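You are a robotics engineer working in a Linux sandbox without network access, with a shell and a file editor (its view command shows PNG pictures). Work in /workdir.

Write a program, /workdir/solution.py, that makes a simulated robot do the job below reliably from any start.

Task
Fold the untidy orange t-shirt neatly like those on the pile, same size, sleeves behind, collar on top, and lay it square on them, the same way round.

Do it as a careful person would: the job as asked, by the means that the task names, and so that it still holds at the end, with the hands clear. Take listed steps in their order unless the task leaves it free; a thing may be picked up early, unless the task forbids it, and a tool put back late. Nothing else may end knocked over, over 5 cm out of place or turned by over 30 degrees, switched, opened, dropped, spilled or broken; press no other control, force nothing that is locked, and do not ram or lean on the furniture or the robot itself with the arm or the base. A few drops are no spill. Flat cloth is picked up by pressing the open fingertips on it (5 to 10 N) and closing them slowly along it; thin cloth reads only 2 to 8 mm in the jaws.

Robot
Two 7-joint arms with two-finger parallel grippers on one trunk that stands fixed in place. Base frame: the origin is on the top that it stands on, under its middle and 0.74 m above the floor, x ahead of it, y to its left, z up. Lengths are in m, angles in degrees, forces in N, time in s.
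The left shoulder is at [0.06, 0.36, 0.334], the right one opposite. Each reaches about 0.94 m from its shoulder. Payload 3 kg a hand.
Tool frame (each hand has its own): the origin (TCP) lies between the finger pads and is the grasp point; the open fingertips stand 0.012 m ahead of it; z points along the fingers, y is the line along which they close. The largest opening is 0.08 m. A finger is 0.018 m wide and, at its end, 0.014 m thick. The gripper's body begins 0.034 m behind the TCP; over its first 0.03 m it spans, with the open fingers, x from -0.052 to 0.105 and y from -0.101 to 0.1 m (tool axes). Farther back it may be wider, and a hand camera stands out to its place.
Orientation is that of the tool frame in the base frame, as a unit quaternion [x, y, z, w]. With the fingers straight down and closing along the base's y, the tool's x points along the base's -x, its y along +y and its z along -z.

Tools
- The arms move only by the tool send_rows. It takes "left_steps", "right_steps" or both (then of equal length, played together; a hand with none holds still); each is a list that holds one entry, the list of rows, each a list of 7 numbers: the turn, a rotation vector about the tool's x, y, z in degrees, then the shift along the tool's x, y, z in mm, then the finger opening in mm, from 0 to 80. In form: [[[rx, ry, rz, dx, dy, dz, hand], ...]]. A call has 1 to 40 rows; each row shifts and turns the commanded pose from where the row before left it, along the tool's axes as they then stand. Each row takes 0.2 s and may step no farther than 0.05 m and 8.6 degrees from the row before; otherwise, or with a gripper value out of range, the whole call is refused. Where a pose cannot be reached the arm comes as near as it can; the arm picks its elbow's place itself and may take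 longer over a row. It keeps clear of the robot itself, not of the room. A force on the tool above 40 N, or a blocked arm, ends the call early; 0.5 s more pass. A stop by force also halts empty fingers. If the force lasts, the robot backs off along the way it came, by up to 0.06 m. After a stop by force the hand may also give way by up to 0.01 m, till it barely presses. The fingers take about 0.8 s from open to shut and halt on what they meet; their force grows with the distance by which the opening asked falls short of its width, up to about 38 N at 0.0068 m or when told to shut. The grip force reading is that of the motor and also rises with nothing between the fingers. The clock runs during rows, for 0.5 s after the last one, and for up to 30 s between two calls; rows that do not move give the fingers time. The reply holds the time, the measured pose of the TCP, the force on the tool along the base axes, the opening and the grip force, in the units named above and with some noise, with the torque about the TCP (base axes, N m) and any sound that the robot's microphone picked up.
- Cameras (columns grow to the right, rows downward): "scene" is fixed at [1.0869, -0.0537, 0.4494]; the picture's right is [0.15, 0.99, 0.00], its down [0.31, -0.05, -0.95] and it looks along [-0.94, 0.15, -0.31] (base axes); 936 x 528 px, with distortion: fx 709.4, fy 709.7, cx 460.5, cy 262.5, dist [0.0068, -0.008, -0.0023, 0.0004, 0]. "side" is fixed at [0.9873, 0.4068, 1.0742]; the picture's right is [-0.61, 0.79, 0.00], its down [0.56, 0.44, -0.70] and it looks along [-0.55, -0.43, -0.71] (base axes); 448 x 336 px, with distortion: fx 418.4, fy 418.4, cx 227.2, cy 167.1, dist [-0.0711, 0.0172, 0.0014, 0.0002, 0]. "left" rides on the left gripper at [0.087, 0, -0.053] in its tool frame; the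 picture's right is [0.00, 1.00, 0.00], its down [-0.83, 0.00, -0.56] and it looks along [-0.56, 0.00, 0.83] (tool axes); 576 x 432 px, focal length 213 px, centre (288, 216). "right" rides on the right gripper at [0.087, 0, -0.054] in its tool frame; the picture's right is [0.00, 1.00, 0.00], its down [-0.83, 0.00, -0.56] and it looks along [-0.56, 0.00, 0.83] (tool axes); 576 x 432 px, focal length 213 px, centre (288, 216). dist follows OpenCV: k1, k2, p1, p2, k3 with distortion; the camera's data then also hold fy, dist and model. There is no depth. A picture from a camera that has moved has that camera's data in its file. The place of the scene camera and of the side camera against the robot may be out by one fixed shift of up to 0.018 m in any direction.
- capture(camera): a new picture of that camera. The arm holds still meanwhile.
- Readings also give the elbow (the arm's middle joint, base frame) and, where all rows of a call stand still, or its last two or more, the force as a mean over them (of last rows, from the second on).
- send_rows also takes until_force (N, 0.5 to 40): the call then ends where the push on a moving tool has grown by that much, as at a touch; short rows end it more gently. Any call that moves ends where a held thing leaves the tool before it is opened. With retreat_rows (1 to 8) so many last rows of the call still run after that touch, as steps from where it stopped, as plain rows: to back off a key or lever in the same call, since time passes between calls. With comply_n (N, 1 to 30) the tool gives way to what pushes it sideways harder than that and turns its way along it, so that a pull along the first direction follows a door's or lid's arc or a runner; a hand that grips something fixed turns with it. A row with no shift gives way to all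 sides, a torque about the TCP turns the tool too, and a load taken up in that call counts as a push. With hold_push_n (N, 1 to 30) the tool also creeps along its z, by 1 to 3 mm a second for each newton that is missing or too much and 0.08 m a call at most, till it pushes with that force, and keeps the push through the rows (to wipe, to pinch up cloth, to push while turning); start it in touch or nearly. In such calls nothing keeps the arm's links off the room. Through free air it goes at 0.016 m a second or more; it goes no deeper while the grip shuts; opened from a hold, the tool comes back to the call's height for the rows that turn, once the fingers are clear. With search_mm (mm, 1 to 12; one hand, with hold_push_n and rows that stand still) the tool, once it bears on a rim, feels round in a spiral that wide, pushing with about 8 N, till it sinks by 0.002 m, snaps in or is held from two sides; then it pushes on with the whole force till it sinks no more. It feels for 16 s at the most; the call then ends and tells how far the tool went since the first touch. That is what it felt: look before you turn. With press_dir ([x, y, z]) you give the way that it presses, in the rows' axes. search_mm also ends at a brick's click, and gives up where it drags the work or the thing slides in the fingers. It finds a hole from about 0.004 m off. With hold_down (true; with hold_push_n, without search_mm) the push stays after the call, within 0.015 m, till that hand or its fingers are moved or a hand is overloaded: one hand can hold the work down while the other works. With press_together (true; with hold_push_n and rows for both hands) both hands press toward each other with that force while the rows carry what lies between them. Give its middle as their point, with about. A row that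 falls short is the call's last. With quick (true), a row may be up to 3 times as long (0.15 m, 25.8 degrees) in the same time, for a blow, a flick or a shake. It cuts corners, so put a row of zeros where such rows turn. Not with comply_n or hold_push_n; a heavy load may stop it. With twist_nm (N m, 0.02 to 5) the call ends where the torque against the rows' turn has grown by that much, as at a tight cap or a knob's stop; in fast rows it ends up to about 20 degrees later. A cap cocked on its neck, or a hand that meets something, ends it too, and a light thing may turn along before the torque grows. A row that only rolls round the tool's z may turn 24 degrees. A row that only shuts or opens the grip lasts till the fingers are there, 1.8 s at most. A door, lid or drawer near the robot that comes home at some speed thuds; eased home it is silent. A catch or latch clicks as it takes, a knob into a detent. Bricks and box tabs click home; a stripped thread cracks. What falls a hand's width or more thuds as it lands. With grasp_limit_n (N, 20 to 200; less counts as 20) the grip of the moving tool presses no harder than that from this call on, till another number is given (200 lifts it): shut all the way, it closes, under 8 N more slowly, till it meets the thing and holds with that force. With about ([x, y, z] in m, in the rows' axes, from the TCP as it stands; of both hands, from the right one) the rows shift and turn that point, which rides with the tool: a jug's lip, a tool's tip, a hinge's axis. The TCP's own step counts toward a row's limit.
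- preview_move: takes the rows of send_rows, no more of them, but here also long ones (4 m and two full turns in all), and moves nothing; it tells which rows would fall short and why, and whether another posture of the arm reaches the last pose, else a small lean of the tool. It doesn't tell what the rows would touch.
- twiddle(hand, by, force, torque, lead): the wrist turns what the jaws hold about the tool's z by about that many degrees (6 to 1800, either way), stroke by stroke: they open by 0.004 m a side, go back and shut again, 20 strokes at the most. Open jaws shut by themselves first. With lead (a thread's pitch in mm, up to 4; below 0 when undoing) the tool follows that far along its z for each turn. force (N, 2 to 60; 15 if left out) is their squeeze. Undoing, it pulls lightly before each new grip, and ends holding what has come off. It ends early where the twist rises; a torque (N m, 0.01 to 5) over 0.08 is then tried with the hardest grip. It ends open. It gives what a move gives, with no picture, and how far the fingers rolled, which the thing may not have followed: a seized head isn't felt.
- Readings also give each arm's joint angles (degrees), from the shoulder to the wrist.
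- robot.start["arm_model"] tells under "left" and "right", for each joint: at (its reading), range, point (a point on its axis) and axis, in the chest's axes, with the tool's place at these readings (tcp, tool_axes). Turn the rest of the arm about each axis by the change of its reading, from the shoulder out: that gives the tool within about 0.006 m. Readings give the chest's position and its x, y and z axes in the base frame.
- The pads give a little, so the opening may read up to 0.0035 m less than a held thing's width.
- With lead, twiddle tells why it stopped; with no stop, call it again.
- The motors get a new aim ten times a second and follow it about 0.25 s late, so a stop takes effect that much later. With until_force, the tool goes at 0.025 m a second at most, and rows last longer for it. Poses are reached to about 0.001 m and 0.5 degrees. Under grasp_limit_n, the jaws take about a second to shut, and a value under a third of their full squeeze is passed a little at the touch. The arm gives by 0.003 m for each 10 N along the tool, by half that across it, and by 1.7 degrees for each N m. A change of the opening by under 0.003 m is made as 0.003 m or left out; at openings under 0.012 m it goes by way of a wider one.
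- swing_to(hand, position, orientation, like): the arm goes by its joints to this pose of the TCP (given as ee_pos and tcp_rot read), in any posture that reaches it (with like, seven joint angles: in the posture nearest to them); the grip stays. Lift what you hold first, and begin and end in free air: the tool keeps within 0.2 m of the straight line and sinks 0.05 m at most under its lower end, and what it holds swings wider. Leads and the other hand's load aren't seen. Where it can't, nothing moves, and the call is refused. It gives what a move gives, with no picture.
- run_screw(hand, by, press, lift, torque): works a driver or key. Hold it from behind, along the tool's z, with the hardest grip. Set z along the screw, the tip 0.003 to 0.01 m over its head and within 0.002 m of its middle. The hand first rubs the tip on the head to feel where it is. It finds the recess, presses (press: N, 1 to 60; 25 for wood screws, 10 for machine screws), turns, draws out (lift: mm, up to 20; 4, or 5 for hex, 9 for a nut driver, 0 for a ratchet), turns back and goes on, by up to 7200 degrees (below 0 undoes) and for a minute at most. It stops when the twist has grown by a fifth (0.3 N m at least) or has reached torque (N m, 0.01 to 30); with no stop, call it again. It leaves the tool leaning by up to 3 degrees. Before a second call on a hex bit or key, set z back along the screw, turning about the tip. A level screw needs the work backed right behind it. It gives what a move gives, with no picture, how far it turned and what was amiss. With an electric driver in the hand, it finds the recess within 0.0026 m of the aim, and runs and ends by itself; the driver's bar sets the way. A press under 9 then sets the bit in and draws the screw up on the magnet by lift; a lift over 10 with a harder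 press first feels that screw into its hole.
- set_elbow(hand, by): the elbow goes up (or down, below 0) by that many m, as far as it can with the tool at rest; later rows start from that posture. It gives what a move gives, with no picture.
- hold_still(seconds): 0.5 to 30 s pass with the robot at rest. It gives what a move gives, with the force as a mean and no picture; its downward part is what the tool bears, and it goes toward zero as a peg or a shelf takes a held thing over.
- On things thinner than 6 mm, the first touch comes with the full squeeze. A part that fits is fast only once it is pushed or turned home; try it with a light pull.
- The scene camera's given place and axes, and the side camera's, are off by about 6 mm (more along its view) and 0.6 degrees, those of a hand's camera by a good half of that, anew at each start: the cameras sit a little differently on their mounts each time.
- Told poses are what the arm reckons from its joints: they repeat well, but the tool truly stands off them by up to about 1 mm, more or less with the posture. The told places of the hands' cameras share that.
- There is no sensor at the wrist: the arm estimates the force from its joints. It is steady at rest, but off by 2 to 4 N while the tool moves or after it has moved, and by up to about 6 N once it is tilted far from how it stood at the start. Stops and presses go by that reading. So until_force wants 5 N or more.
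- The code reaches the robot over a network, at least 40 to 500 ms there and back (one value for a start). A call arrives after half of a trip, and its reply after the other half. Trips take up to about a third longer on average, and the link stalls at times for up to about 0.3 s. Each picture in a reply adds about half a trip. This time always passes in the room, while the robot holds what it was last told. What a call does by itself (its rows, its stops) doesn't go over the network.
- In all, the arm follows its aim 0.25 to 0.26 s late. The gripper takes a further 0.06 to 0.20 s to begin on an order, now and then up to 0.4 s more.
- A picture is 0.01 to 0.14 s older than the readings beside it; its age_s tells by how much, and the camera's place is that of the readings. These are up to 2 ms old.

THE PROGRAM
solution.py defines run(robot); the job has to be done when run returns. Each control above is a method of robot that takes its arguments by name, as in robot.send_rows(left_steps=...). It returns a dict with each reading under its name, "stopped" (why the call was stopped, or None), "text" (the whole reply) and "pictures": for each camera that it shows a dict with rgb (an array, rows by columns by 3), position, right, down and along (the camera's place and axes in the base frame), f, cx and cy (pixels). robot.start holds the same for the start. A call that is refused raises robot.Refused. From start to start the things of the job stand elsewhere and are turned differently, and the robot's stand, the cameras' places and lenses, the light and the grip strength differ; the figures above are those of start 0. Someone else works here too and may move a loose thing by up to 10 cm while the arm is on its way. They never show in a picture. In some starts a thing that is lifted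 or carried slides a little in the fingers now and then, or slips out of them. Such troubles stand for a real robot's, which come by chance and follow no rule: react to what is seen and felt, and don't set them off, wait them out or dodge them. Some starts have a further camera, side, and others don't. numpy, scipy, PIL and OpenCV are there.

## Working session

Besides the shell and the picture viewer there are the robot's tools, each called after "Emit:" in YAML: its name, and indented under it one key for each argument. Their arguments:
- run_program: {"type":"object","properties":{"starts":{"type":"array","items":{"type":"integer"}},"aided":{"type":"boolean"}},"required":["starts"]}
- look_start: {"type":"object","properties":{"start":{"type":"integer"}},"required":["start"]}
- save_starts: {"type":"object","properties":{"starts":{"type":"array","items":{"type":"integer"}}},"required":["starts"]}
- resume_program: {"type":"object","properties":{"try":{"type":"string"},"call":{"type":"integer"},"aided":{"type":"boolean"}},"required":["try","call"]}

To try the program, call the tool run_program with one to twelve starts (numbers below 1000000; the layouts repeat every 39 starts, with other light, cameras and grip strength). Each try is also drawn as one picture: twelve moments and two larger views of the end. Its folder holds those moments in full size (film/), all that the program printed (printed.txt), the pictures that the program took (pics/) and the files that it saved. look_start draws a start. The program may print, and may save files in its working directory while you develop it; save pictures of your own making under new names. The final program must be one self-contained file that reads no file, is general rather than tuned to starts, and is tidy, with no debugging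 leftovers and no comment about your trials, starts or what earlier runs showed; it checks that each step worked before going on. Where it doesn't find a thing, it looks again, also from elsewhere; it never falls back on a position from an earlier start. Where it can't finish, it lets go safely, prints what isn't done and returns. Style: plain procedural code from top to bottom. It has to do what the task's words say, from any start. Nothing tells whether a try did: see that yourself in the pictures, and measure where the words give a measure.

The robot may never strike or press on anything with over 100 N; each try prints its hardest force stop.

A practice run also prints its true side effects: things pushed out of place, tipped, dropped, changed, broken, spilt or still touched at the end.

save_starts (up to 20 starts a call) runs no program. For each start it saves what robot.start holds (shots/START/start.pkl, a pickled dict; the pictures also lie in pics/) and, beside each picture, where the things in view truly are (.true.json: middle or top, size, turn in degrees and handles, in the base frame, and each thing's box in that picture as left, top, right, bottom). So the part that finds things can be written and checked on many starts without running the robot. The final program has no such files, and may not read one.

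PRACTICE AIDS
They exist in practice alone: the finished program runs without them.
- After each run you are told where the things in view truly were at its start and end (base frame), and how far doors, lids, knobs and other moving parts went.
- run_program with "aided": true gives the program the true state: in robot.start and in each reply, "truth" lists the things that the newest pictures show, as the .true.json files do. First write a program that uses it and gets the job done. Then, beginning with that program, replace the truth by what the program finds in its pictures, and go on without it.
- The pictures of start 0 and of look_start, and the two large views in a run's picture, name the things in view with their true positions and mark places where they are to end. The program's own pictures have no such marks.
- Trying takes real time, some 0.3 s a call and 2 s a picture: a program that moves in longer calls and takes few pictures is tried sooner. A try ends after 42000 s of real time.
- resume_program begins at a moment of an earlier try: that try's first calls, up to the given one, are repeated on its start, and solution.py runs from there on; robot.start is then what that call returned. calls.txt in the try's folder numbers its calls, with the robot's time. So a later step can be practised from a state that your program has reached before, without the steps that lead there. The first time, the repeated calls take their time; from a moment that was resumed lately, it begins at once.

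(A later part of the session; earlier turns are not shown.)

```bash
cd /workdir; sed -n 1,380p solution.py
```

```text
"""Folds the untidy orange t-shirt like those on the pile and lays it on them.

The shirt is hung by its hem and drawn face down over the table's edge, its sleeves are stroked out,
both sides are folded in, the hem is folded to the collar, and the packet is turned over onto the pile
and patted flat.
Places on the shirt are given as s, from the hem toward the collar, and t, to the left of its middle.
"""
import cv2
import numpy as np
from scipy.optimize import least_squares
from scipy.spatial.transform import Rotation as Rot

SIDE = {"left": 1, "right": -1}
OTHER = {"left": "right", "right": "left"}
ROOM = 0.229                      # least distance from shoulder to wrist that the elbow allows with ease
CAMERA = [0.087, 0, -0.053]       # a hand's camera in its tool frame
CORNER = np.array([0.0, -0.48])   # corner of the plan views
GRID = 0.001                      # their pixel
BODY, LENGTH, SPAN = 0.32, 0.44, 0.25   # the flat shirt's width, length and reach of a sleeve from its middle
HEM = np.array([0.115, 0.007])    # the flat shirt's hem is to lie here, where both arms reach round the robot's post
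GRIP = 0.068                      # the folded shirt is held this far to each side of its middle
SLACK = 0.007                     # it is folded this much narrower than the pile, as loose folds spread
HELD = 0.0012                     # jaws that read less than this are empty
state = {}


class Trouble(Exception):
    """A step did not go as planned."""


# ---------------------------------------------------------------- geometry

def unit(v):
    return np.array(v, float) / np.linalg.norm(v)


def heading(v):
    return np.degrees(np.arctan2(v[1], v[0]))


def way_at(degrees):
    return np.array([np.cos(np.radians(degrees)), np.sin(np.radians(degrees))])


def leftward(v):
    return np.array([-v[1], v[0]])


def at(frame, s, t):
    return frame[0] + s * frame[1] + t * leftward(frame[1])


def local(frame, points):
    return (points - frame[0]) @ frame[1], (points - frame[0]) @ leftward(frame[1])


def line(points, toward):
    """The straight line through the points, as a frame that points this way."""
    fit = cv2.fitLine(points.astype(np.float32), cv2.DIST_HUBER, 0.001, 1e-5, 1e-5).ravel().astype(float)
    return fit[2:], fit[:2] * np.sign(fit[:2] @ toward)


def area(outline):
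    return cv2.contourArea((1000 * outline).astype(np.float32)) / 1e6


def centre(outline):
    m = cv2.moments((1000 * outline).astype(np.float32))
    return np.array([m["m10"], m["m01"]]) / m["m00"] / 1000


def hull(outline):
    corners = cv2.convexHull(outline.astype(np.float32))[:, 0].astype(float)
    return np.vstack([np.linspace(a, b, 1 + int(np.linalg.norm(b - a) / GRID), endpoint=False)
                      for a, b in zip(corners, np.roll(corners, -1, axis=0))])


def oblong(outline, toward, straight):
    """Frame in the middle of an outline's near end, and its width; its sides run straight for that long."""
    fits = []
    for a in heading(toward) + np.arange(-30, 30, 0.25):
        frame = np.zeros(2), way_at(a)
        s, t = local(frame, outline)
        band = t[(s > s.min() + 0.03) & (s < s.min() + straight)]
        sides = band[band < band.mean()], band[band > band.mean()]
        low, high = map(np.median, sides)
        end = s[(s < s.min() + 0.06) & (np.abs(t - (low + high) / 2) < 0.4 * (high - low))]
        if len(end):
            fits.append((sum(np.abs(v - np.median(v)).mean() for v in sides),
                         (at(frame, np.median(end), (low + high) / 2), frame[1]), high - low))
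    if not fits:
        raise Trouble("the shirt has no straight sides")
    return min(fits, key=lambda fit: fit[0])[1:]


# ---------------------------------------------------------------- moving

def down(yaw=0.0, pitch=0.0, dx=0.0, dy=0.0):
    """Fingers down at this yaw, pitched about the closing line, the wrist leant toward +x and +y."""
    return (Rot.from_rotvec([-dy, dx, 0], degrees=True) * Rot.from_euler("z", yaw, degrees=True)
            * Rot.from_quat([0, 1, 0, 0]) * Rot.from_euler("y", pitch, degrees=True))


def shoulder(hand):
    return np.array([0.06, 0.36 * SIDE[hand], 0.334])


def room(hand, p, r):
    """Distance from shoulder to wrist."""
    v = shoulder(hand) - p
    along = v @ r.apply([0, 0, 1])
    return np.hypot(np.sqrt(v @ v - along ** 2) - 0.088, along + 0.207)


def eased(hand, p, r):
    """The orientation, leant away from the shoulder as far as the elbow needs."""
    away = unit((p - shoulder(hand))[:2])
    for lean in np.arange(0, 50, 0.5):
        leant = Rot.from_rotvec([-lean * away[1], lean * away[0], 0], degrees=True) * r
        if room(hand, p, leant) >= ROOM - 0.008:
            break
    return leant


def tips(xy, height, r, opening):
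    """The pose in which the lowest corner of the fingertips stands at this height."""
    y = opening / 2000 + 0.014
    drop = -r.apply([[a, b, 0.012] for a in (-0.009, 0.009) for b in (-y, y)])[:, 2].min()
    return np.array([*xy, height + drop]), r, opening


def raised(pose, by):
    return pose[0] + [0, 0, by], pose[1], pose[2]


def measured(hand):
    return np.array(state["reply"][hand + "_ee_pos"], float), Rot.from_quat(state["reply"][hand + "_tcp_rot"])


def settle(*hands):
    """Takes the measured pose as the one that the next rows start from."""
    for h in hands:
        state["aim"][h] = (*measured(h), state["aim"][h][2])


def between(poses, goals, step, turn):
    """Evenly spaced poses, for all hands together, from poses up to goals."""
    turns = {h: (poses[h][1].inv() * g[1]).as_rotvec() for h, g in goals.items()}
    n = max(max(np.linalg.norm(g[0] - poses[h][0]) / step, np.degrees(np.linalg.norm(turns[h])) / turn)
            for h, g in goals.items())
    n = max(1, int(np.ceil(n - 1e-6)))
    return [{h: (poses[h][0] + k / n * (g[0] - poses[h][0]), poses[h][1] * Rot.from_rotvec(k / n * turns[h]), g[2])
             for h, g in goals.items()} for k in range(1, n + 1)]


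def calls(step, ways):
    """The rows that take the hands through waypoints (place, orientation, opening); None keeps a value."""
    last = {h: state["aim"][h] for h in ways}
    poses = [last]
    for k in range(len(next(iter(ways.values())))):
        goals = {}
        for h, way in ways.items():
            p, r, opening = [old if new is None else new for old, new in zip(last[h], way[k])]
            goals[h] = np.array(p, float), r, opening
        for row in between(last, goals, step[k] if isinstance(step, list) else step, 8.0):
            poses += between(poses[-1], {h: (p, eased(h, p, r), w) for h, (p, r, w) in row.items()}, 0.0495, 8.5)
        last = goals
    for first in range(0, len(poses) - 1, 40):
        part = poses[first:first + 41]
        yield part[-1], {h + "_steps": [[[*map(float, (a[h][1].inv() * b[h][1]).as_rotvec(degrees=True)),
                                          *map(float, 1000 * a[h][1].inv().apply(b[h][0] - a[h][0])), float(b[h][2])]
                                         for a, b in zip(part, part[1:])]] for h in ways}


def go(step=0.048, **ways):
    """Moves the named hands through their waypoints, by so many m a row."""
    for end, steps in calls(step, ways):
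        reply = state["reply"] = state["robot"].send_rows(**steps)
        state["aim"].update(end)
        if reply["stopped"] or "out of reach" in reply["text"]:
            settle(*ways)
            raise Trouble(reply["stopped"] or "a pose is out of reach")


def ready(**poses):
    """Swings the hands, one after the other, to these poses in free air, with the forearms turned outward."""
    for h, (p, r, opening) in poses.items():
        r = eased(h, np.array(p), r)
        swing = -SIDE[h] * heading(p - shoulder(h))
        roll = (SIDE[h] * (heading(r.apply([0, 1, 0])) - 90) + 270) % 360 - 270
        try:
            state["reply"] = state["robot"].swing_to(hand=h, position=[*map(float, p)], orientation=r.as_quat().tolist(),
                                                     like=[float(swing - 10), 5, 5, 165, -30, 0, float(swing + 25 + roll)])
            settle(h)
        except state["robot"].Refused as refusal:
            print("Going there by rows:", refusal)
            go(**{h: [(p, r, opening)]})


def reachable(**ways):
    text = state["robot"].preview_move(**next(calls(0.048, ways))[1])["text"]
    return "fall short" not in text


def holding(least=HELD):
    return all(state["reply"][h + "_width"] >= least for h in SIDE)


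# ---------------------------------------------------------------- seeing

def capture():
    return state["robot"].capture(camera="left")["pictures"]["left"]


def look(x, y, yaw=0.0, lean=0.0):
    """A picture from the left hand's camera, held high over this place, with the right hand out of its way."""
    r = down(yaw, 34, lean)
    poses = {"right": (np.array([0.45, -0.40, 0.28]), down(0, 20), 80), "left": ([x, y, 0.42] - r.apply(CAMERA), r, 80)}
    ways = {h: [pose] for h, pose in poses.items()}
    if not reachable(**ways):
        ready(**poses)
    go(**ways)
    return capture()


def lens(picture, mount):
    """Place and axes of the camera, with the error of its mount taken out."""
    axes = np.array([picture["right"], picture["down"], picture["along"]])
    return picture["position"] + mount[:3] @ axes, Rot.from_rotvec(mount[3:]).as_matrix() @ axes


def plan(picture, z):
    """The level plane at this height as seen straight from above; rows run along x and columns along y."""
    place, axes = lens(picture, state["mount"])
    x, y = np.meshgrid(CORNER[0] + GRID * np.arange(660), CORNER[1] + GRID * np.arange(1200), indexing="ij")
    rays = (np.stack([x, y, np.full_like(x, z)], -1) - place) @ axes.T
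    pixels = picture["f"] * rays[..., :2] / np.maximum(rays[..., 2:], 1e-3) + [picture["cx"] - 0.5, picture["cy"] - 0.5]
    view = cv2.remap(np.asarray(picture["rgb"]), pixels.astype(np.float32), None, cv2.INTER_LINEAR)
    return cv2.GaussianBlur(view.astype(np.float32), (0, 0), 1.2) + 2


def orange(view):
    r, g, b = cv2.split(view)
    rough = (g < 0.66 * r) & (b < 0.55 * r)
    core = cv2.erode(rough.astype(np.float32), np.ones((9, 9)))
    level = cv2.blur((r - g) * core, (61, 61)) / (cv2.blur(core, (61, 61)) + 1e-4)
    mask = (rough & (r - g > 0.55 * level)).astype(np.uint8)
    return cv2.morphologyEx(mask, cv2.MORPH_CLOSE, cv2.getStructuringElement(cv2.MORPH_ELLIPSE, (9, 9)))


def outlines(mask, least):
    """The outlines of a mask's patches over that area, largest first, in the base frame."""
    found = cv2.findContours(mask.astype(np.uint8), cv2.RETR_EXTERNAL, cv2.CHAIN_APPROX_NONE)[0]
    return sorted((c[:, 0, ::-1] * GRID + CORNER for c in found if cv2.contourArea(c) * GRID ** 2 > least),
                  key=area, reverse=True)


def filled(outline, view):
    points = np.round((outline - CORNER)[:, ::-1] / GRID).astype(np.int32)
    return cv2.fillPoly(np.zeros(view.shape[:2], np.uint8), [points], 1)


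def badge(view, outline, least):
    """The middle of the pale print on the chest, if that much of it shows inside the outline."""
    inside = cv2.erode(filled(outline, view), np.ones((7, 7))) > 0
    pale = view[..., 1] / view[..., 0]
    found = outlines(inside & (pale > np.median(pale[inside]) + 0.15), least)
    return centre(found[0]) if found else None


def pile_in(picture, z):
    """The outline of a shirt that lies folded and face up, and the middle of its print."""
    view = plan(picture, z)
    for outline in outlines(orange(view), 0.02):
        mark = badge(view, outline, 0.0025)
        if mark is not None:
            return outline, mark
    return None


def over_pile(z, *first):
    """Looks for the pile from one place after the other."""
    for x, y in (*first, (0.40, 0.42), (0.42, 0.55), (0.40, 0.22), (0.40, 0.0)):
        picture = look(x, y)
        if pile_in(picture, z):
            return picture
    raise Trouble("the pile is not in sight")


def measure_pile(picture, z):
    """The pile's frame, in the middle of its folded edge and pointing to the collar, and its measures."""
    outline, mark = pile_in(picture, z - 0.004)
    frame, width = oblong(hull(outline), centre(outline) - mark, 0.17)
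    length = local(frame, outline)[0].max()
    return {"frame": frame, "width": width, "length": length, "top": z, "mark": mark, "middle": at(frame, length / 2, 0)}


def table_edge(picture):
    """The x of the table's front edge, where the colour changes all across the view."""
    first, middle = round((0.42 - CORNER[0]) / GRID), round((picture["position"][1] - CORNER[1]) / GRID)
    view = plan(picture, 0)[first:first + 170, max(0, middle - 400):middle + 200]
    blue = np.percentile(view[..., 2] / view.sum(2), 75, axis=1)
    return 0.42 + GRID * (3 + np.argmax(np.abs(blue[6:] - blue[:-6])))


def see_shirt(z, x=0.40):
    """The outline of the shirt on the table, and whether a good part of its print shows."""
    for dx, dy in ((0, 0), (0.04, -0.05), (0, 0.12)):
        view = plan(look(x + dx, state["lane"] + dy), z)
        found = [c for c in outlines(orange(view), 0.025) if np.linalg.norm(centre(c) - state["pile"]["middle"]) > 0.17]
        if found:
            outline = min(found, key=lambda c: np.linalg.norm(centre(c) - [0.3, state["lane"]]))
            state["seen"] = outline, z
            return outline, badge(view, outline, 0.0006) is not None
    raise Trouble("the shirt is not in sight")


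def still_there(xy):
    """Whether the cloth round this place lies as it did at the last look."""
    outline, z = state["seen"]
    view = plan(capture(), z)
    turn = np.linspace(0, 2 * np.pi, 40)
    near = filled(xy + 0.05 * np.c_[np.cos(turn), np.sin(turn)], view)
    was, now = filled(outline, view) & near, orange(view) & near
    return (was & now).sum() > 0.5 * (was | now).sum()


# ---------------------------------------------------------------- handling cloth

def let_go(away=(0, 0), opening=28):
    """Opens the fingers of both hands a little and takes them this way and straight up, till clinging cloth drops off."""
    go(step=0.015, **{h: [(None, None, opening)] + [(pose[0] + [*away, z], None, None) for z in (0.015, 0.13)]
                      for h, pose in state["aim"].items()})


def pinch(choices, sweeps, check, inward=(0, 0), least=HELD):
    """Pinches the cloth at the first choice of poses that the arms reach; tells whether both hands hold it.

    The hands come down from the side of inward. One that is named in sweeps moves that way while it shuts,
    so that its leading finger stands still on the cloth and the other one gathers the edge up against it.
    """
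    side = np.array([*inward, 0])
    for grips in choices:
        ways = {h: [(p + side + [0, 0, 0.06], r, w)] + [raised((p, r, w), z) for z in (0.022, 0.005, 0)]
                for h, (p, r, w) in grips.items()}
        if reachable(**{h: way + [(way[-1][0] - 0.1 * side, None, None)] for h, way in ways.items()}):
            break
    else:
        raise Trouble("the cloth is out of reach")
    try:
        go(**{h: way[:1] for h, way in ways.items()})
        if check and not still_there(grips["left"][0][:2]):
            print("The cloth has moved; looking again.")
            return False
        go(step=0.03, **{h: way[1:2] for h, way in ways.items()})
        settle(*SIDE)
        go(step=[0.009, 0.0025], **{h: way[2:] for h, way in ways.items()})
        shut = {}
        for h, (p, _, opening) in grips.items():
            p = p + [0, 0, 0.0003 * max(0, state["reply"][h + "_ft_force"][2] - 9)]
            sweep = np.array([*sweeps.get(h, (0, 0)), 0]) * opening / 2000
            shut[h] = [(p + sweep * (q - 0.2), None, opening * max(0, 1 - q))
                       for q in ((0.2, 0.4, 0.6, 0.8, 1, 1.2, 1.2) if sweeps else (1,))]
        go(**shut)
        if holding(least):
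            return True
        print("Too little cloth in the fingers; pinching again.")
    except Trouble as trouble:
        print("Pinching again:", trouble)
    let_go(inward)
    return False


def carry(*legs):
    """Takes pinched cloth along legs, each a list of (m a row, poses of both hands); tells whether it arrived.

    The hold is checked after every leg. If a hand has lost it, the cloth is laid back where it was.
    """
    path = [{h: raised(pose, 0.004) for h, pose in state["aim"].items()}]
    for leg in legs:
```

```bash
cd /workdir; sed -n 380,720p solution.py
```

```text
    for leg in legs:
        done = len(path) - 1
        path += [poses for _, poses in leg]
        try:
            go(step=[step for step, _ in leg], **{h: [poses[h] for _, poses in leg] for h in SIDE})
            if holding():
                continue
            print("The cloth slipped from the fingers; laying it back.")
        except Trouble as trouble:
            print("Laying the cloth back:", trouble)
        done += np.argmin([np.linalg.norm(poses["left"][0] - measured("left")[0]) for poses in path[done:]])
        go(step=0.035, **{h: [poses[h] for poses in path[:max(1, done)][::-1]] for h in SIDE})
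        let_go()
        return False
    return True


# ---------------------------------------------------------------- the steps

def survey():
    """Finds the pile and the table's edge. The pile's print, seen from four sides, also trues the camera."""
    for _ in range(3):
        first = over_pile(0.055)
        mark = pile_in(first, 0.055)[1]
        sights = []
        for picture in [first] + [look(mark[0] + dx, mark[1] + dy, yaw, lean) for dx, dy, yaw, lean in
                                  ((0.02, -0.02, 70, 0), (0.14, -0.04, 0, 25), (0, -0.16, -80, 0))]:
            found = pile_in(picture, 0.055)
            if found:
                place, axes = lens(picture, state["mount"])
                sights.append((picture, unit(axes @ ([*found[1], 0.055] - place))))

        def misses(x):
            errors = [x[:3] / 0.004, x[3:6] / 0.006]
            for picture, ray in sights:
                place, axes = lens(picture, x[:6])
                errors.append(np.cross(ray @ axes, x[6:] - place) / 0.0005)
            return np.concatenate(errors)

        fit = least_squares(misses, [0] * 6 + [*mark, 0.055], x_scale=0.001)
        if len(sights) >= 3 and fit.cost < 30:
            state["mount"] = fit.x[:6]
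            state["pile"] = measure_pile(first, fit.x[8])
            state["edge"] = table_edge(first)
            state["strip"] = state["pile"]["width"] - SLACK
            state["lane"] = min(0.0, state["pile"]["middle"][1] - 0.405)
            return
    raise Trouble("the pile could not be measured")


def hem_of_untidy(outline):
    """A frame along the hem, from the corner at the tip of the diagonal fold to the one that lies on the chest."""
    tip = outline[np.argmax(np.linalg.norm(outline - centre(outline), axis=1))]
    inward = unit(centre(outline) - tip)
    far = np.linalg.norm(outline - tip, axis=1)
    sides = [(sign * local((tip, inward), outline)[1] > 0) & (far > 0.04) for sign in (1, -1)]
    sides.sort(key=lambda side: np.sum(np.abs(local(line(outline[side & (far < 0.17)], inward), outline)[1]) < 0.005))
    seam, fold = line(outline[sides[0] & (far < 0.17)], inward), line(outline[sides[1] & (far < 0.33)], inward)
    corner = at(fold, -local(seam, fold[0])[1] / (fold[1] @ leftward(seam[1])), 0)
    hem = leftward(seam[1]) * np.sign(leftward(seam[1]) @ fold[1])
    if not 0.2 < seam[1] @ fold[1] < 0.75 or np.linalg.norm(corner - tip) > 0.04:
        raise Trouble("the corners of the hem can't be made out")
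    return corner, 2 * (hem @ fold[1]) * fold[1] - hem


def spread():
    """Hangs the shirt by the corners of its hem and draws it face down over the table's edge."""
    for attempt in range(4):
        hem = hem_of_untidy(see_shirt(0.008, 0.36)[0])
        corner, tip = at(hem, BODY - 0.0175, -0.002), at(hem, 0.008, -0.004)
        a = heading(hem[1])
        sweep = way_at(a + 125)
        yaw = np.clip(heading(tip - shoulder("left")[:2]), a - 20, a + 20)
        tilt = next((t for t in range(60) if room("left", np.array([*tip, 0.016]), down(yaw, t)) >= ROOM), 60)
        ready(left=([0.40, 0.25, 0.22], down(yaw * 0.7, tilt * 0.5), 40), right=([0.42, -0.20, 0.22], down(a + 180), 27))
        choices = [{"right": tips(corner - 0.0135 * sweep, 0.0045, down(a + 215), 27),
                    "left": tips(tip + along * hem[1], 0.0018, down(yaw, tilt + more), 40)}
                   for more, along in ((0, 0), (5, 0.002), (8, 0.007), (11, 0.010), (13, 0.015), (15, 0.020))]
        if pinch(choices[attempt:], {"right": sweep}, attempt < 3, inward=(0.02, -0.02)) and hang_and_draw(hem):
            tipped = Rot.from_rotvec([0, 8, 0], degrees=True)
            go(step=0.02, **{h: [(None, None, 30), (p + [-0.005, 0, 0.03], tipped * r, None), (p + [0.05, 0, 0.07], None, None)]
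                             for h, (p, r, _) in state["aim"].items()})
            return
    raise Trouble("the hem could not be held")


def hang_and_draw(hem):
    """Lifts the pinched hem till the shirt hangs free, drapes it over the table's edge and draws it toward the robot."""
    half, edge = np.linalg.norm((state["aim"]["left"][0] - state["aim"]["right"][0])[:2]) / 2, state["edge"]
    near = 0.145 if edge > 0.5 else 0.137
    lane = HEM, unit([0.44, state["lane"]] - HEM)

    def hold(x, z, slope=0.0, yaw=0.0, lean=0.0):
        """The hem across the lane; with a slope its left end is lower, so that the left sleeve swings out."""
        middle = at(lane, (x - HEM[0]) / lane[1][0], 0), way_at(heading(lane[1]) + yaw)
        return {h: (np.array([*at(middle, 0, sign * half), z - sign * slope]),
                    down(heading(middle[1]) - 90 * sign, 0, lean, -0.55 * sign * lean), 0) for h, sign in SIDE.items()}

    lifted = {h: (p + [*(0.02 * leftward(hem[1])), 0.045], r, 0) for h, (p, r, _) in state["aim"].items()}
    return carry([(0.02, lifted)],
                 [(0.035, hold(0.37, 0.28, 0.045)), (0.03, hold(0.40, 0.50, 0.045))],
                 [(0.03, hold(edge + 0.055, 0.50, 0.045)), (0.04, hold(edge + 0.055, 0.33, 0.045)),
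                  (0.03, hold(edge - 0.17, 0.27, 0.045)), (0.03, hold(near + 0.10, 0.195, 0, -3)),
                  (0.03, hold(near + 0.033, 0.093, 0, -3, 12)), (0.03, hold(near + 0.015, 0.03, 0, -3, 18)),
                  (0.01, hold(near, 0.024, 0, -3, 20))])


def cuff_tip(outline, frame, sign):
    """s and |t| of the outermost corner of the sleeve on this side."""
    s, t = local(frame, outline)
    k = np.argmax(np.where((s > 0.26) & (s < 0.38), 0.1 * s + sign * t, -1))
    return np.array([s[k], sign * t[k]])


def see_flat():
    """Outline and frame of the shirt, which must lie open and face down."""
    outline, face_up = see_shirt(0.003)
    frame, width = oblong(outline, [1, 0], 0.21)
    length = local(frame, outline)[0].max()
    if face_up or abs(width - BODY) > 0.035 or length < min(LENGTH, state["edge"] - frame[0][0]) - 0.035:
        raise Trouble("the shirt does not lie open and face down")
    left, right = (cuff_tip(outline, frame, sign) for sign in (1, -1))
    if left[1] + right[1] > 2 * SPAN - 0.004:
        frame = frame[0], unit(at(frame, left[0], (left[1] - right[1]) / 2) - frame[0])
    return outline, frame


def smooth_sleeves():
    """Strokes out a sleeve that is turned over or pleated, while the other hand holds the shirt down."""
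    pile = state["pile"]
    for attempt, stroke in enumerate(((0.06, 0.005, 0.003), (0.10, 0.004, 0.002), None)):
        outline, frame = see_flat()
        short = [h for h in ("right", "left") if cuff_tip(outline, frame, SIDE[h])[1] < SPAN - 0.012]
        if not short or not stroke:
            return outline, frame
        a, (begin, high, low) = heading(frame[1]), stroke
        for hand in short:
            sign, other = SIDE[hand], OTHER[hand]
            reach = SPAN + 0.005
            if hand == "left":
                reach = min(reach, pile["middle"][1] - pile["width"] / 2 - 0.025 - at(frame, 0.3, 0)[1])
            hold = tips(at(frame, 0.32, -sign * 0.09), 0, down(a + sign * 90), 50)
            first, middle, last = (tips(at(frame, s, sign * t), z, down(a - sign * 90, pitch), 50) for s, t, z, pitch in
                                   ((0.315, begin, high, 10), (0.295, 0.18, low, 20), (0.275, reach, low, 28)))
            both = {other: hold, hand: first}
            go(step=[0.048, 0.03], **{h: [raised(pose, 0.07), raised(pose, 0.022)] for h, pose in both.items()})
            settle(*SIDE)
            go(step=[0.009, 0.003], **{h: [raised(pose, 0.005), pose] for h, pose in both.items()})
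            go(step=[0.018, 0.015, 0.025, 0.048], **{hand: [middle, last, raised(last, 0.025), raised(last, 0.09)],
                                                     other: [hold, hold, raised(hold, 0.025), raised(hold, 0.07)]})


def see_half():
    """Outline and frame of the shirt with its right side folded in; the frame's axis is that of the strip to be."""
    outline = see_shirt(0.004)[0]
    frame, width = oblong(outline, [1, 0], 0.21)
    s, t = local(frame, outline)
    side = outline[(s > 0.02) & (s < min(0.38, state["edge"] - frame[0][0])) & (t < 0)]
    fold = line(side, frame[1])
    if abs(width - (BODY + state["strip"]) / 2) > 0.035 or np.abs(local(fold, side)[1]).max() > 0.03:
        raise Trouble("the right side is not folded in straight")
    return outline, (at(fold, local(fold, frame[0])[0], state["strip"] / 2), fold[1])


def fold_side(near, see, turn, spare):
    """Folds one side in: the hand on that side takes the cuff, the other one the side seam by the hem.

    The hand at the cuff is turned by so many degrees, to be clear of what lies beside it, and ends turned
    the other way, as the cuff does. It stops short of the cuff's mirror image by spare, which the bend takes up.
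    """
    sign, far = SIDE[near], OTHER[near]
    for attempt in range(4):
        outline, frame = see()
        a, across = heading(frame[1]), sign * leftward(frame[1])
        s, t = local(frame, outline)
        seam = np.median(sign * t[(s > 0.03) & (s < 0.1) & (sign * t > 0)]) - 0.008 - 0.002 * attempt
        cuff = cuff_tip(outline, frame, sign) - 0.003 * (1 + attempt)
        go(**{near: [([*at(frame, 0.36, sign * 0.26), 0.2], down(a, 30), 30)],
              far: [([*at(frame, 0.2, -sign * 0.08), 0.2], down(a + sign * 110), 30)]})
        choices = [{near: tips(at(frame, cuff[0], sign * cuff[1]), 0.0012, down(a - sign * turn, 30), 28 + 6 * attempt),
                    far: tips(at(frame, up, sign * seam), 0.0012, down(a + sign * 179, -lean), 36 + 4 * attempt)}
                   for up, lean in ((0.04, 0), (0.055, 0), (0.07, 0), (0.075, 15), (0.085, 28), (0.11, 28))]
        done = pinch(choices[attempt:], {near: way_at(a - sign * (90 + turn)), far: -across}, attempt < 3)
        if done:
            arc = []
            for q in np.linspace(0, np.pi, 13)[1:]:
                share, poses = (1 - np.cos(q)) / 2, {}
                for h, less, twist in ((near, spare, 2 * sign * turn), (far, 0, 0)):
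                    p, r, _ = state["aim"][h]
                    flap = sign * local(frame, p[:2])[1] - state["strip"] / 2
                    place = [*(p[:2] - across * share * (2 * flap - less)), 0.014 + 0.018 * share + 0.8 * flap * np.sin(q)]
                    poses[h] = np.array(place), Rot.from_euler("z", twist * share, degrees=True) * r, 0
                arc.append((0.048, poses))
            done = carry(arc)
        if done:
            let_go(opening=26)
        go(**{near: [([*at(frame, 0.36, sign * 0.15), 0.2], down(a, 30), 80)],
              far: [([*at(frame, 0.22, -sign * 0.12), 0.2], down(a + sign * 110), 80)]})
        if done:
            return
    raise Trouble(f"the {near} side could not be held")


def fold_right():
    fold_side("right", smooth_sleeves, 0, 0.024)


def fold_left():
    fold_side("left", see_half, 30, 0.008)


def halve():
    """Folds the hem up to the collar. The hands are toed in as far as their rear ends need to clear the robot's post."""
    for attempt in range(4):
        outline = see_shirt(0.006)[0]
        frame, width = oblong(outline, [1, 0], 0.34)
        s, t = local(frame, outline)
        if abs(width - state["strip"]) > 0.035 or np.abs(t).max() > width / 2 + 0.04 or s.max() < 0.33:
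            raise Trouble("the sides are not folded in evenly")
        a, along = heading(frame[1]), frame[1]
        inset, opening, half = 0.008 + 0.003 * attempt, 36 + 6 * attempt, max(GRIP, width / 2 - 0.02)
        choices = [{h: tips(at(frame, inset + deeper, sign * (half + toe / 2000)), 0.002, down(a - sign * (90 + toe)), opening)
                    for h, sign in SIDE.items()}
                   for toe, deeper in ((2, 0), (6, 0), (10, 0), (12, 0.007), (12, 0.015), (12, 0.03))]
        ready(**{h: ([*at(frame, 0.2, sign * 0.14), 0.18], down(a - sign * 90), opening) for h, sign in SIDE.items()})
        if not pinch(choices[attempt:], dict.fromkeys(SIDE, along), attempt < 3, inward=0.06 * along):
            continue
        travel = 2 * (LENGTH - state["pile"]["length"] - local(frame, state["aim"]["left"][0][:2])[0]) - 0.036
        arc = []
        for q in np.linspace(0, np.pi, 18)[1:]:
            share = (1 - np.cos(q)) / 2
            height = 0.017 + 0.025 * share + 0.14 * np.sin(q)
            tipped = Rot.from_euler("y", 5 * np.sin(q) - 15 * share ** 4, degrees=True)
            arc.append((0.048, {h: (np.array([*(p[:2] + share * travel * along), height]), tipped * r, 0)
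                                for h, (p, r, _) in state["aim"].items()}))
        if carry(arc[:4], arc[4:]):
            let_go(0.01 * along, 30)
            return
    raise Trouble("the hem could not be held")


def stack():
    """Pinches the packet at its folded edge and turns it over onto the pile."""
    for attempt in range(4):
        top = state["pile"]["top"]
        state["pile"] = measure_pile(over_pile(top, state["pile"]["middle"] + [0.03, 0]), top)
        outline = see_shirt(0.014, 0.42)[0]
        frame, width = oblong(outline, [1, 0], 0.14)
        s, t = local(frame, outline)
        if s.max() > state["pile"]["length"] + 0.05 or np.ptp(t) > state["pile"]["width"] + 0.06:
            raise Trouble("the shirt is not folded in half")
        a, inset, opening = heading(frame[1]), 0.012 + 0.004 * attempt, 40 + 8 * attempt
        choices = [{h: tips(at(frame, inset, sign * GRIP), 0.002, down(a - sign * 90, sign - 6 - more, -5), opening)
                    for h, sign in SIDE.items()} for more in (0, 4, 8)]
        ready(**{h: raised(pose, 0.06) for h, pose in choices[0].items()})
        if pinch(choices, {}, attempt < 3, least=0.004 if attempt < 2 else HELD) and lay(frame):
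            return
    raise Trouble("the folded shirt could not be held")


def lay(frame):
    """Hangs the packet over the pile's collar and draws it out to the pile's folded edge; tells whether it got there."""
    pile = state["pile"]
    outward, top, half = -pile["frame"][1], pile["top"], GRIP + 0.002
    held = local(frame, state["aim"]["left"][0][:2])[0]
    lean, shift = (50, 0) if pile["middle"][0] > 0.3 else (65, -0.010)
    back, end, pitch = 0.214 + shift, 0.009 + held + shift, {"left": -8, "right": -32}

    def over(s, z, tilt, share):
        return {h: (np.array([*at(pile["frame"], s, -sign * half), top + z]),
                    down(heading(outward) - sign * 90, pitch[h] * share, *(tilt * outward)), 0) for h, sign in SIDE.items()}

    lifted = {h: (np.array([*at(frame, 0.03, sign * GRIP), 0.08]), state["aim"][h][1], 0) for h, sign in SIDE.items()}
    hung = {h: (np.array([*at(frame, 0.10, 0.04 + sign * half), top + 0.265]), down(heading(frame[1]) - sign * 90, pitch[h] / 2), 0)
            for h, sign in SIDE.items()}
    if not carry([(0.02, lifted)], [(0.03, hung), (0.035, over(0.065, 0.265, 30, 0.7)), (0.03, over(back, 0.255, lean, 0.7))]):
        return False
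    path = over(back, 0.204 - held, lean, 0.7), over((back + end) / 2 - 0.012, 0.124, lean / 2 + 15, 0.85), over(end, 0.04, 30, 1)
    go(step=[0.015, 0.02, 0.02], **{h: [poses[h] for poses in path] for h in SIDE})
    path = over(end, 0.04, 30, 1), over(end - 0.025, 0.06, 30, 1), over(end - 0.03, 0.145, 30, 1)
    go(step=0.015, **{h: [(*poses[h][:2], 36) for poses in path] for h in SIDE})
    go(right=[([0.45, 0.0, 0.28], down(45, 10), 80)])
    return True


def pat_flat():
    """Pats the shirt down on the pile, row by row from the collar to the folded edge."""
    pile = state["pile"]
    places = [at(pile["frame"], s, t * (-1) ** k) for k, s in enumerate((0.145, 0.105, 0.065, 0.025)) for t in (-0.045, 0, 0.045)]
    upright = down(heading(-pile["frame"][1]), 20)
    presses = [tips(xy, pile["top"] + 0.013, eased("left", np.array([*xy, pile["top"] + 0.05]), upright), 30) for xy in places]
    go(left=[raised(state["aim"]["left"], 0.01), raised(presses[0], 0.09)])
    go(step=[0.04, 0.012, 0.012, 0.03] * len(presses),
       left=[raised(press, z) for press in presses for z in (0.033, 0, 0, 0.03)])
    go(left=[raised(presses[-1], 0.12)])


def inspect():
    """Makes sure that the pile has grown by a shirt that lies face up, with the size and edges of the others."""
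    pile = state["pile"]
    z = pile["top"] + 0.02
    pictures = [over_pile(z, pile["middle"] + shift) for shift in ([0.03, -0.16], [0.03, 0])]
    (_, before), (outline, mark) = (pile_in(picture, z) for picture in pictures)
    base = (np.array(pictures[1]["position"]) - pictures[0]["position"])[:2]
    grown = 0.02 + (pictures[1]["position"][2] - z) * ((before - mark) @ base) / max(base @ base, 1e-4)
    if grown < 0.01:
        raise Trouble("the pile is no higher than before")
    s, t = local(pile["frame"], outline)
    if max(abs(np.ptp(s) - pile["length"]), abs(np.ptp(t) - pile["width"])) > 0.025:
        raise Trouble(f"the shirt measures {100 * np.ptp(t):.1f} by {100 * np.ptp(s):.1f} cm, unlike the others")
    beyond = max(-s.min(), s.max() - pile["length"], np.abs(t).max() - pile["width"] / 2)
    along, aside = local((pile["mark"], pile["frame"][1]), mark)
    if beyond > 0.025 or abs(aside) > 0.025 or not -0.02 < along < 0.04:
        raise Trouble(f"the shirt stands out by {100 * beyond:.1f} cm and its print is {100 * np.hypot(along, aside):.1f} cm off")


def run(robot):
    state.update(robot=robot, reply=robot.start, mount=np.zeros(6), aim={})
    for h in SIDE:
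        state["aim"][h] = (*measured(h), round(1000 * robot.start[h + "_width"]))
    steps = [(survey, "measure the pile"), (spread, "spread the shirt"), (fold_right, "fold in its right side"),
             (fold_left, "fold in its left side"), (halve, "halve it"), (stack, "lay it on the pile"),
             (pat_flat, "pat it flat"), (inspect, "make it square with the pile")]
    for k, (step, _) in enumerate(steps):
        try:
            step()
        except Exception as trouble:   # a shape that the geometry can't cope with also ends with the hands clear
            print(f"Not done: {', '.join(what for _, what in steps[k:])} ({trouble}).")
            try:
                settle(*SIDE)
                let_go(opening=50)
            except (Trouble, robot.Refused) as other:
                print("The hands could not be lifted clear:", other)
            return
    print("The shirt lies folded on the pile.")
```

```bash
cd /workdir; grep -n 'DBG' dev/main.py; cat dev/build.sh; cat dev/dbg.py; ls runs | tail -20; ls runs/050_start411 2>/dev/null; ls keep/050/ 2>/dev/null
```

```text
129:    height += AIR  # DBG
182:            show("STOP")  # DBG
197:            show("ready", [h])  # DBG
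205:    if "fall short" in text: log("preview", text[:260])  # DBG
210:    if AIR: return True  # DBG
217:    return snap("left", state.get("tag", ""))  # DBG
301:    log("pile", frame[0], heading(frame[1]), "w", width, "l", length, "z", z, "mark", np.array(local(frame, mark)))  # DBG
321:            if AIR: return air_outline(outline)  # DBG
333:    log("overlap", float((was & now).sum() / max(1, (was | now).sum())))  # DBG
334:    if AIR: return True  # DBG
368:        show("down")  # DBG
376:        show("shut")  # DBG
382:    log("PINCH FAILED")  # DBG
398:            show("over")  # DBG
404:        log("FOLD FAILED")  # DBG
416:    state["tag"] = "survey"  # DBG
436:        log("mount", fit.x, fit.cost, len(sights))  # DBG
443:            log("edge", state["edge"], "lane", state["lane"])  # DBG
458:    log("untidy", area(outline), corner, heading(2 * (hem @ fold[1]) * fold[1] - hem), float(seam[1] @ fold[1]))  # DBG
466:    state["tag"] = "untidy"  # DBG
470:        check_hem(corner, tip)  # DBG
496:        z += AIR  # DBG
521:    log("flat", frame[0], heading(frame[1]), "w", width, "l", length, face_up, cuff_tip(outline, frame, -1), cuff_tip(outline, frame, 1))  # DBG
532:    state["tag"] = "flat"  # DBG
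537:        if AIR and not attempt: short = ["right", "left"]  # DBG
553:            show("hold")  # DBG
565:    log("half", frame[0], heading(frame[1]), heading(fold[1]), "w", width, "rough", np.abs(local(fold, side)[1]).max())  # DBG
580:        state["tag"] = "side" + near  # DBG
585:        log("side", near, "seam", seam, "cuff", cuff, frame[0], a)  # DBG
600:                    place[2] += AIR  # DBG
608:        state["tag"] = "folded" + near if done else "flat" if near == "right" else "foldedright"  # DBG
628:        log("strip", frame[0], heading(frame[1]), "w", width, "l", s.max(), "out", np.abs(t).max() - width / 2, profile(outline, frame))  # DBG
631:        state["tag"] = "halve"  # DBG
646:            height += AIR  # DBG
651:            state["tag"] = "packet"  # DBG
659:        state["tag"] = "pile"  # DBG
662:        state["tag"] = "packet"  # DBG
666:        log("packet", frame[0], heading(frame[1]), "w", width, "l", s.max(), "out", np.abs(t).max() - width / 2, profile(outline, frame))  # DBG
669:        state["tag"] = "last"  # DBG
683:    top += AIR  # DBG
697:    show("above"); snap("scene", "above")  # DBG
700:    show("end")  # DBG
704:    snap("scene", "laid")  # DBG
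722:    state["tag"] = "done"  # DBG
729:    log("grown", float(grown)); finale(pictures[1])  # DBG
745:    choose(robot)  # DBG
753:            log("NOT DONE", traceback.format_exc()[-900:])  # DBG
#!/bin/bash
# build.sh [AIR]: debug build
cd /workdir; cat dev/main.py dev/dbg.py dev/dbg2.py dev/var.py > solution.py
[ -n "$1" ] && sed -i "s/^AIR = 0.0/AIR = $1/" solution.py
python3 -m py_compile solution.py


import time, traceback
T0 = time.time()
IDS = {(1.087, -0.054, 0.449): 0, (1.07, 0.198, 0.515): 1, (0.454, -0.746, 0.447): 2, (1.061, 0.203, 0.492): 3, (1.099, 0.13, 0.483): 4, (0.654, 0.608, 0.406): 5, (1.128, 0.169, 0.398): 6, (0.334, -0.695, 0.411): 7, (0.995, 0.177, 0.41): 8, (0.375, -0.685, 0.467): 9, (1.108, 0.113, 0.344): 10, (0.765, -0.584, 0.347): 11, (0.685, -0.498, 0.451): 12, (0.404, 0.777, 0.455): 13, (0.683, -0.506, 0.436): 14, (1.164, 0.057, 0.323): 15, (1.055, 0.408, 0.391): 16, (0.832, -0.551, 0.449): 17, (1.005, -0.449, 0.383): 18, (1.146, -0.076, 0.365): 19, (1.068, 0.459, 0.301): 20, (0.727, -0.429, 0.399): 21, (0.996, -0.461, 0.423): 22, (0.394, -0.738, 0.517): 23, (0.974, 0.38, 0.291): 24, (1.065, -0.272, 0.496): 25, (0.98, -0.327, 0.295): 26, (1.1, 0.16, 0.457): 27, (0.412, 0.815, 0.37): 28, (1.062, 0.256, 0.314): 29, (0.967, 0.367, 0.464): 30, (0.776, -0.586, 0.299): 31, (1.181, -0.037, 0.323): 32, (0.839, -0.503, 0.525): 33, (0.32, 0.783, 0.357): 34, (0.333, -0.725, 0.37): 35, (1.155, 0.112, 0.332): 36, (0.526, -0.688, 0.357): 37, (1.073, 0.416, 0.304): 38, (1.05, 0.252, 0.424): 39}


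def log(*a):
    with open("log.txt", "a") as f:
        f.write(" ".join(str(np.round(x, 4).tolist()) if isinstance(x, (np.ndarray, float)) else str(x) for x in a) + "\n")


def show(tag="", hands=("left", "right")):
    r = state["reply"]
    log("#", tag, "t=%.1f real=%.0f" % (r["clock"], time.time() - T0), r["stopped"] or "")
    for h in hands:
        log("   ", h[0], r[h + "_ee_pos"], "e", np.round(1000 * (measured(h)[0] - state["aim"][h][0]), 1), "F", r[h + "_ft_force"], "w", r[h + "_width"], r[h + "_grip_force"], [round(a) for a in r[h + "_joint angles"]])
    extra = [l for l in r["text"].split("\n") if not l.startswith(("clock", "left_", "right_", "chest", "left joints", "right joints", "stops so"))]
    if extra:
        log("    text:", extra)


def snap(cam, tag=""):
    r = state["robot"].capture(camera=cam)
    state["shots"] = state.get("shots", 0) + 1
    p = r["pictures"][cam]
    name = "s%02d_%s_%s" % (state["shots"], tag, cam)
    cv2.imwrite(name + ".png", p["rgb"][:, :, ::-1])
    import json
    json.dump({k: np.asarray(v).tolist() for k, v in p.items() if k != "rgb"} | {"truth": r.get("truth")}, open(name + ".json", "w"))
    for t in r.get("truth", []):
        if t["name"] == "orange t-shirt":
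            t = {k: v for k, v in t.items() if k not in ("name", "box", "boxes", "corners")}
            if t != state.get("told"):
                log("    truth", t)
            state["told"] = t
    state["truth"] = r.get("truth")
    return p


def start_id(robot):
    p = robot.start["pictures"].get("scene") or robot.capture(camera="scene")["pictures"]["scene"]
    return IDS.get(tuple(np.round(p["position"], 3).tolist()))


def truth(name="orange t-shirt"):
    return max((t for t in state["truth"] if t["name"] == name), key=lambda t: t["centre"][2])
049_start291
049_start295
049_start303
049_start306
049_start310
049_start328
049_start333
049_start372
050_start392
050_start397
050_start401
050_start403
050_start406
050_start408
050_start411
050_start415
050_start418
050_start421
050_start424
050_start428
calls.txt
film
film.png
pics
printed.txt
solution.py
392
397
401
403
406
408
411
415
418
421
424
428
```

```bash
cd /workdir; d=$(ls -d runs/*050*411* | head -1); echo $d; cat $d/printed.txt; cat $d/calls.txt | cut -c1-220
```

```text
runs/050_start411
Laying the cloth back: a pose is out of reach
Laying the cloth back: a pose is out of reach
Too little cloth in the fingers; pinching again.
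Too little cloth in the fingers; pinching again.
Not done: halve it, lay it on the pile, pat it flat, make it square with the pile (the sides are not folded in evenly).
1 0.2 s preview_move
2 3.7 s send_rows
3 4.0 s capture
4 4.5 s preview_move
5 7.9 s send_rows
6 8.2 s capture
7 8.6 s preview_move
8 11.4 s send_rows
9 11.8 s capture
10 12.2 s preview_move
11 15.2 s send_rows
12 15.5 s capture
13 16.2 s preview_move
14 19.0 s send_rows
15 19.3 s capture
16 22.0 s swing_to
17 25.2 s swing_to
18 25.5 s preview_move
19 25.8 s preview_move
20 28.2 s send_rows
21 28.6 s capture
22 30.0 s send_rows
23 31.8 s send_rows
24 34.5 s send_rows
25 35.5 s send_rows
26 36.6 s send_rows
27 40.2 s send_rows
28 40.5 s preview_move
29 45.3 s send_rows
30 45.6 s capture
31 48.4 s swing_to
32 51.6 s swing_to
33 51.9 s preview_move
34 54.0 s send_rows
35 54.3 s capture
36 55.7 s send_rows
37 57.3 s send_rows
38 59.9 s send_rows
39 61.1 s send_rows
40 62.1 s send_rows
41 65.3 s send_rows
42 65.6 s preview_move
43 70.6 s send_rows
44 70.9 s capture
45 73.7 s swing_to
46 76.9 s swing_to
47 77.2 s preview_move
48 79.6 s send_rows
49 79.9 s capture
50 81.4 s send_rows
51 83.0 s send_rows
52 85.5 s send_rows
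53 86.9 s send_rows
54 91.3 s send_rows
55 98.7 s send_rows
56 101.1 s send_rows
57 101.5 s preview_move
58 105.4 s send_rows
59 105.7 s capture
60 109.6 s send_rows
61 112.0 s send_rows
62 115.9 s send_rows
63 116.2 s preview_move
64 119.4 s send_rows
65 119.7 s capture
66 123.8 s send_rows
67 124.0 s preview_move
68 126.6 s send_rows
69 126.9 s capture
70 128.4 s send_rows
71 129.9 s send_rows
72 137.0 s send_rows
73 140.2 s send_rows
74 143.2 s send_rows
75 145.7 s send_rows
76 146.0 s preview_move
77 149.8 s send_rows
78 150.0 s capture
79 153.8 s send_rows
80 154.1 s preview_move
81 156.9 s send_rows
82 157.2 s capture
83 158.6 s send_rows
84 160.2 s send_rows
85 167.2 s send_rows
86 170.4 s send_rows
87 173.6 s send_rows
88 176.1 s send_rows
89 176.4 s preview_move
90 180.0 s send_rows
91 180.3 s capture
92 183.5 s swing_to
93 186.1 s swing_to
94 186.4 s preview_move
95 186.7 s preview_move
96 188.4 s send_rows
97 188.7 s capture
98 190.3 s send_rows
99 192.0 s send_rows
100 194.6 s send_rows
101 199.9 s send_rows
102 200.2 s preview_move
103 203.8 s send_rows
104 204.1 s capture
105 207.3 s swing_to
106 209.8 s swing_to
107 210.1 s preview_move
108 211.8 s send_rows
109 212.1 s capture
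110 213.7 s send_rows
111 215.3 s send_rows
112 217.5 s send_rows
113 222.8 s send_rows
114 223.1 s preview_move
115 226.7 s send_rows
116 226.9 s capture
117 230.3 s send_rows
```

```bash
cd /workdir; cat dev/seq.py; cat dev/dbg2.py; cat dev/var.py; ls keep/050/411; python3 dev/seq.py keep/050/411
```

```text
import sys,glob,cv2,numpy as np
sys.path.insert(0,'dev'); from u import *
ims=[]
for d in sys.argv[1:]:
    fs=sorted(glob.glob(d+'/*_left.png'))[5:]
    P=[(f,load(f)) for f in fs]
    P=[(f,p) for f,p in P if abs(p['position'][2]-0.42)<0.01 and p['position'][1]<0.1 and p['position'][0]>0.38]
    for f,p in ([P[0]]*4+P)[-4:]:
        im=ortho(p,0.006,(0.07,0.59),(-0.29,0.29),0.00125,False); cv2.putText(im,d[-3:]+' '+f[-12:-9],(5,18),0,0.6,(0,255,255),2); ims.append(im)
sheet(ims,4,'v/a.png')


def choose(robot):
    k = start_id(robot)
    V.update(BASE); V.update(VARIANTS.get(k, {}))
    log(k, V)


def profile(c, frame):
    s, t = local(frame, c)
    return [[int(1000 * f(t[np.abs(s - x) < 0.006])) for f in (np.min, np.max)] for x in np.arange(0.02, s.max() - 0.01, 0.05)]


def check_hem(g1, g2):
    if state.get("truth"):
        c = np.array(truth()["own_corners"])[:, :2]
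        u = unit(c[1] - c[0]); n = np.array([u[1], -u[0]])
        log("hem error u,n", np.round(1000 * np.array([[(g - w) @ u, (g - w) @ n] for g, w in ((g1, c[0] + 0.0135 * u + 0.017 * n), (g2, c[1] - 0.014 * u + 0.005 * n))]), 1))


def air_outline(outline):
    tag = state["tag"]; x0 = (0.145 if state["edge"] > 0.5 else 0.137) - 0.033; f = state["strip"] / 2 if "strip" in state else 0.09
    half = [[0, 0.16], [0.26, 0.158], [0.243, 0.193], [0.33, 0.25], [0.40, 0.13], [0.44, 0.055], [0.425, 0]]
    cut = [[0, f], [0.42, f], [0.44, 0.055], [0.425, 0]]
    short = [[0.215, f], [0.42, f], [0.44, 0.055], [0.425, 0]]
    if tag == "untidy": return outline, True
    l, r = {"flat": (half, half), "foldedright": (half, cut), "foldedleft": (cut, cut), "packet": (short, short)}[tag]
    fr = np.array([x0 + 0.033, 0]), unit([0.44 - x0 - 0.033, state["lane"]])
    poly = np.array([at(fr, s - 0.033, t) for s, t in l + [[s, -t] for s, t in r[::-1]] + l[:1]])
    return np.vstack([np.linspace(a, b, int(np.linalg.norm(b - a) / 0.001) + 1, endpoint=False) for a, b in zip(poly, poly[1:])]), False


def finale(picture):
    pile = state["pile"]
    for z in (pile["top"] + 0.02,):
        found = pile_in(picture, z)
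        if found:
            s, t = local(pile["frame"], found[0])
            log("final", z, "s", s.min(), s.max() - pile["length"], "t", t.min() + pile["width"] / 2, t.max() - pile["width"] / 2, "mark", np.array(local(pile["frame"], found[1])))
    if not AIR:
        snap("scene", "done")
        x, y = pile["middle"]
        for tag, p, r in (("inner", [x, y - 0.27, 0.20], down(-90, 34, 0, -55)),):
            try:
                go(left=[([p[0], p[1], 0.32], r, 80), (p - r.apply(CAMERA), r, 80)]); snap("left", tag); go(left=[([p[0], p[1], 0.32], r, 80)])
            except Trouble: pass


AIR = 0.0
V = {}
P9 = ((0.10, 0.06, 0.025), (-0.045, 0.0, 0.045), 0.014)
P12 = ((0.145, 0.105, 0.065, 0.025), (-0.045, 0.0, 0.045), 0.016)
P10 = ((0.15, 0.12, 0.09, 0.06, 0.028), (-0.035, 0.035), 0.014)
BASE = dict(more=0.0, seam=(0.008, 36), far=0.002, pat=P9)
A = [dict(pat=P9), dict(pat=P12), dict(pat=P10)]
B = [{}, dict(seam=(0.005, 30)), dict(more=0.002, far=-0.006), dict(seam=(0.005, 30), more=0.002, far=-0.006)]
VARIANTS = {k: {**A[i % 3], **B[i % 4]} for i, k in enumerate((14, 15, 17, 19, 20, 21, 24, 25, 26, 27, 16, 18))}
000_left.json
000_left.png
003_left.json
003_left.png
007_left.json
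007_left.png
010_left.json
010_left.png
014_left.json
014_left.png
017_left.json
017_left.png
025_left.json
025_left.png
037_left.json
037_left.png
043_left.json
043_left.png
055_left.json
055_left.png
061_left.json
061_left.png
075_left.json
075_left.png
083_left.json
083_left.png
088_left.json
088_left.png
099_left.json
099_left.png
104_left.json
104_left.png
115_left.json
115_left.png
122_left.json
122_left.png
130_left.json
130_left.png
136_left.json
136_left.png
144_left.json
144_left.png
calls.txt
film.png
printed.txt
```

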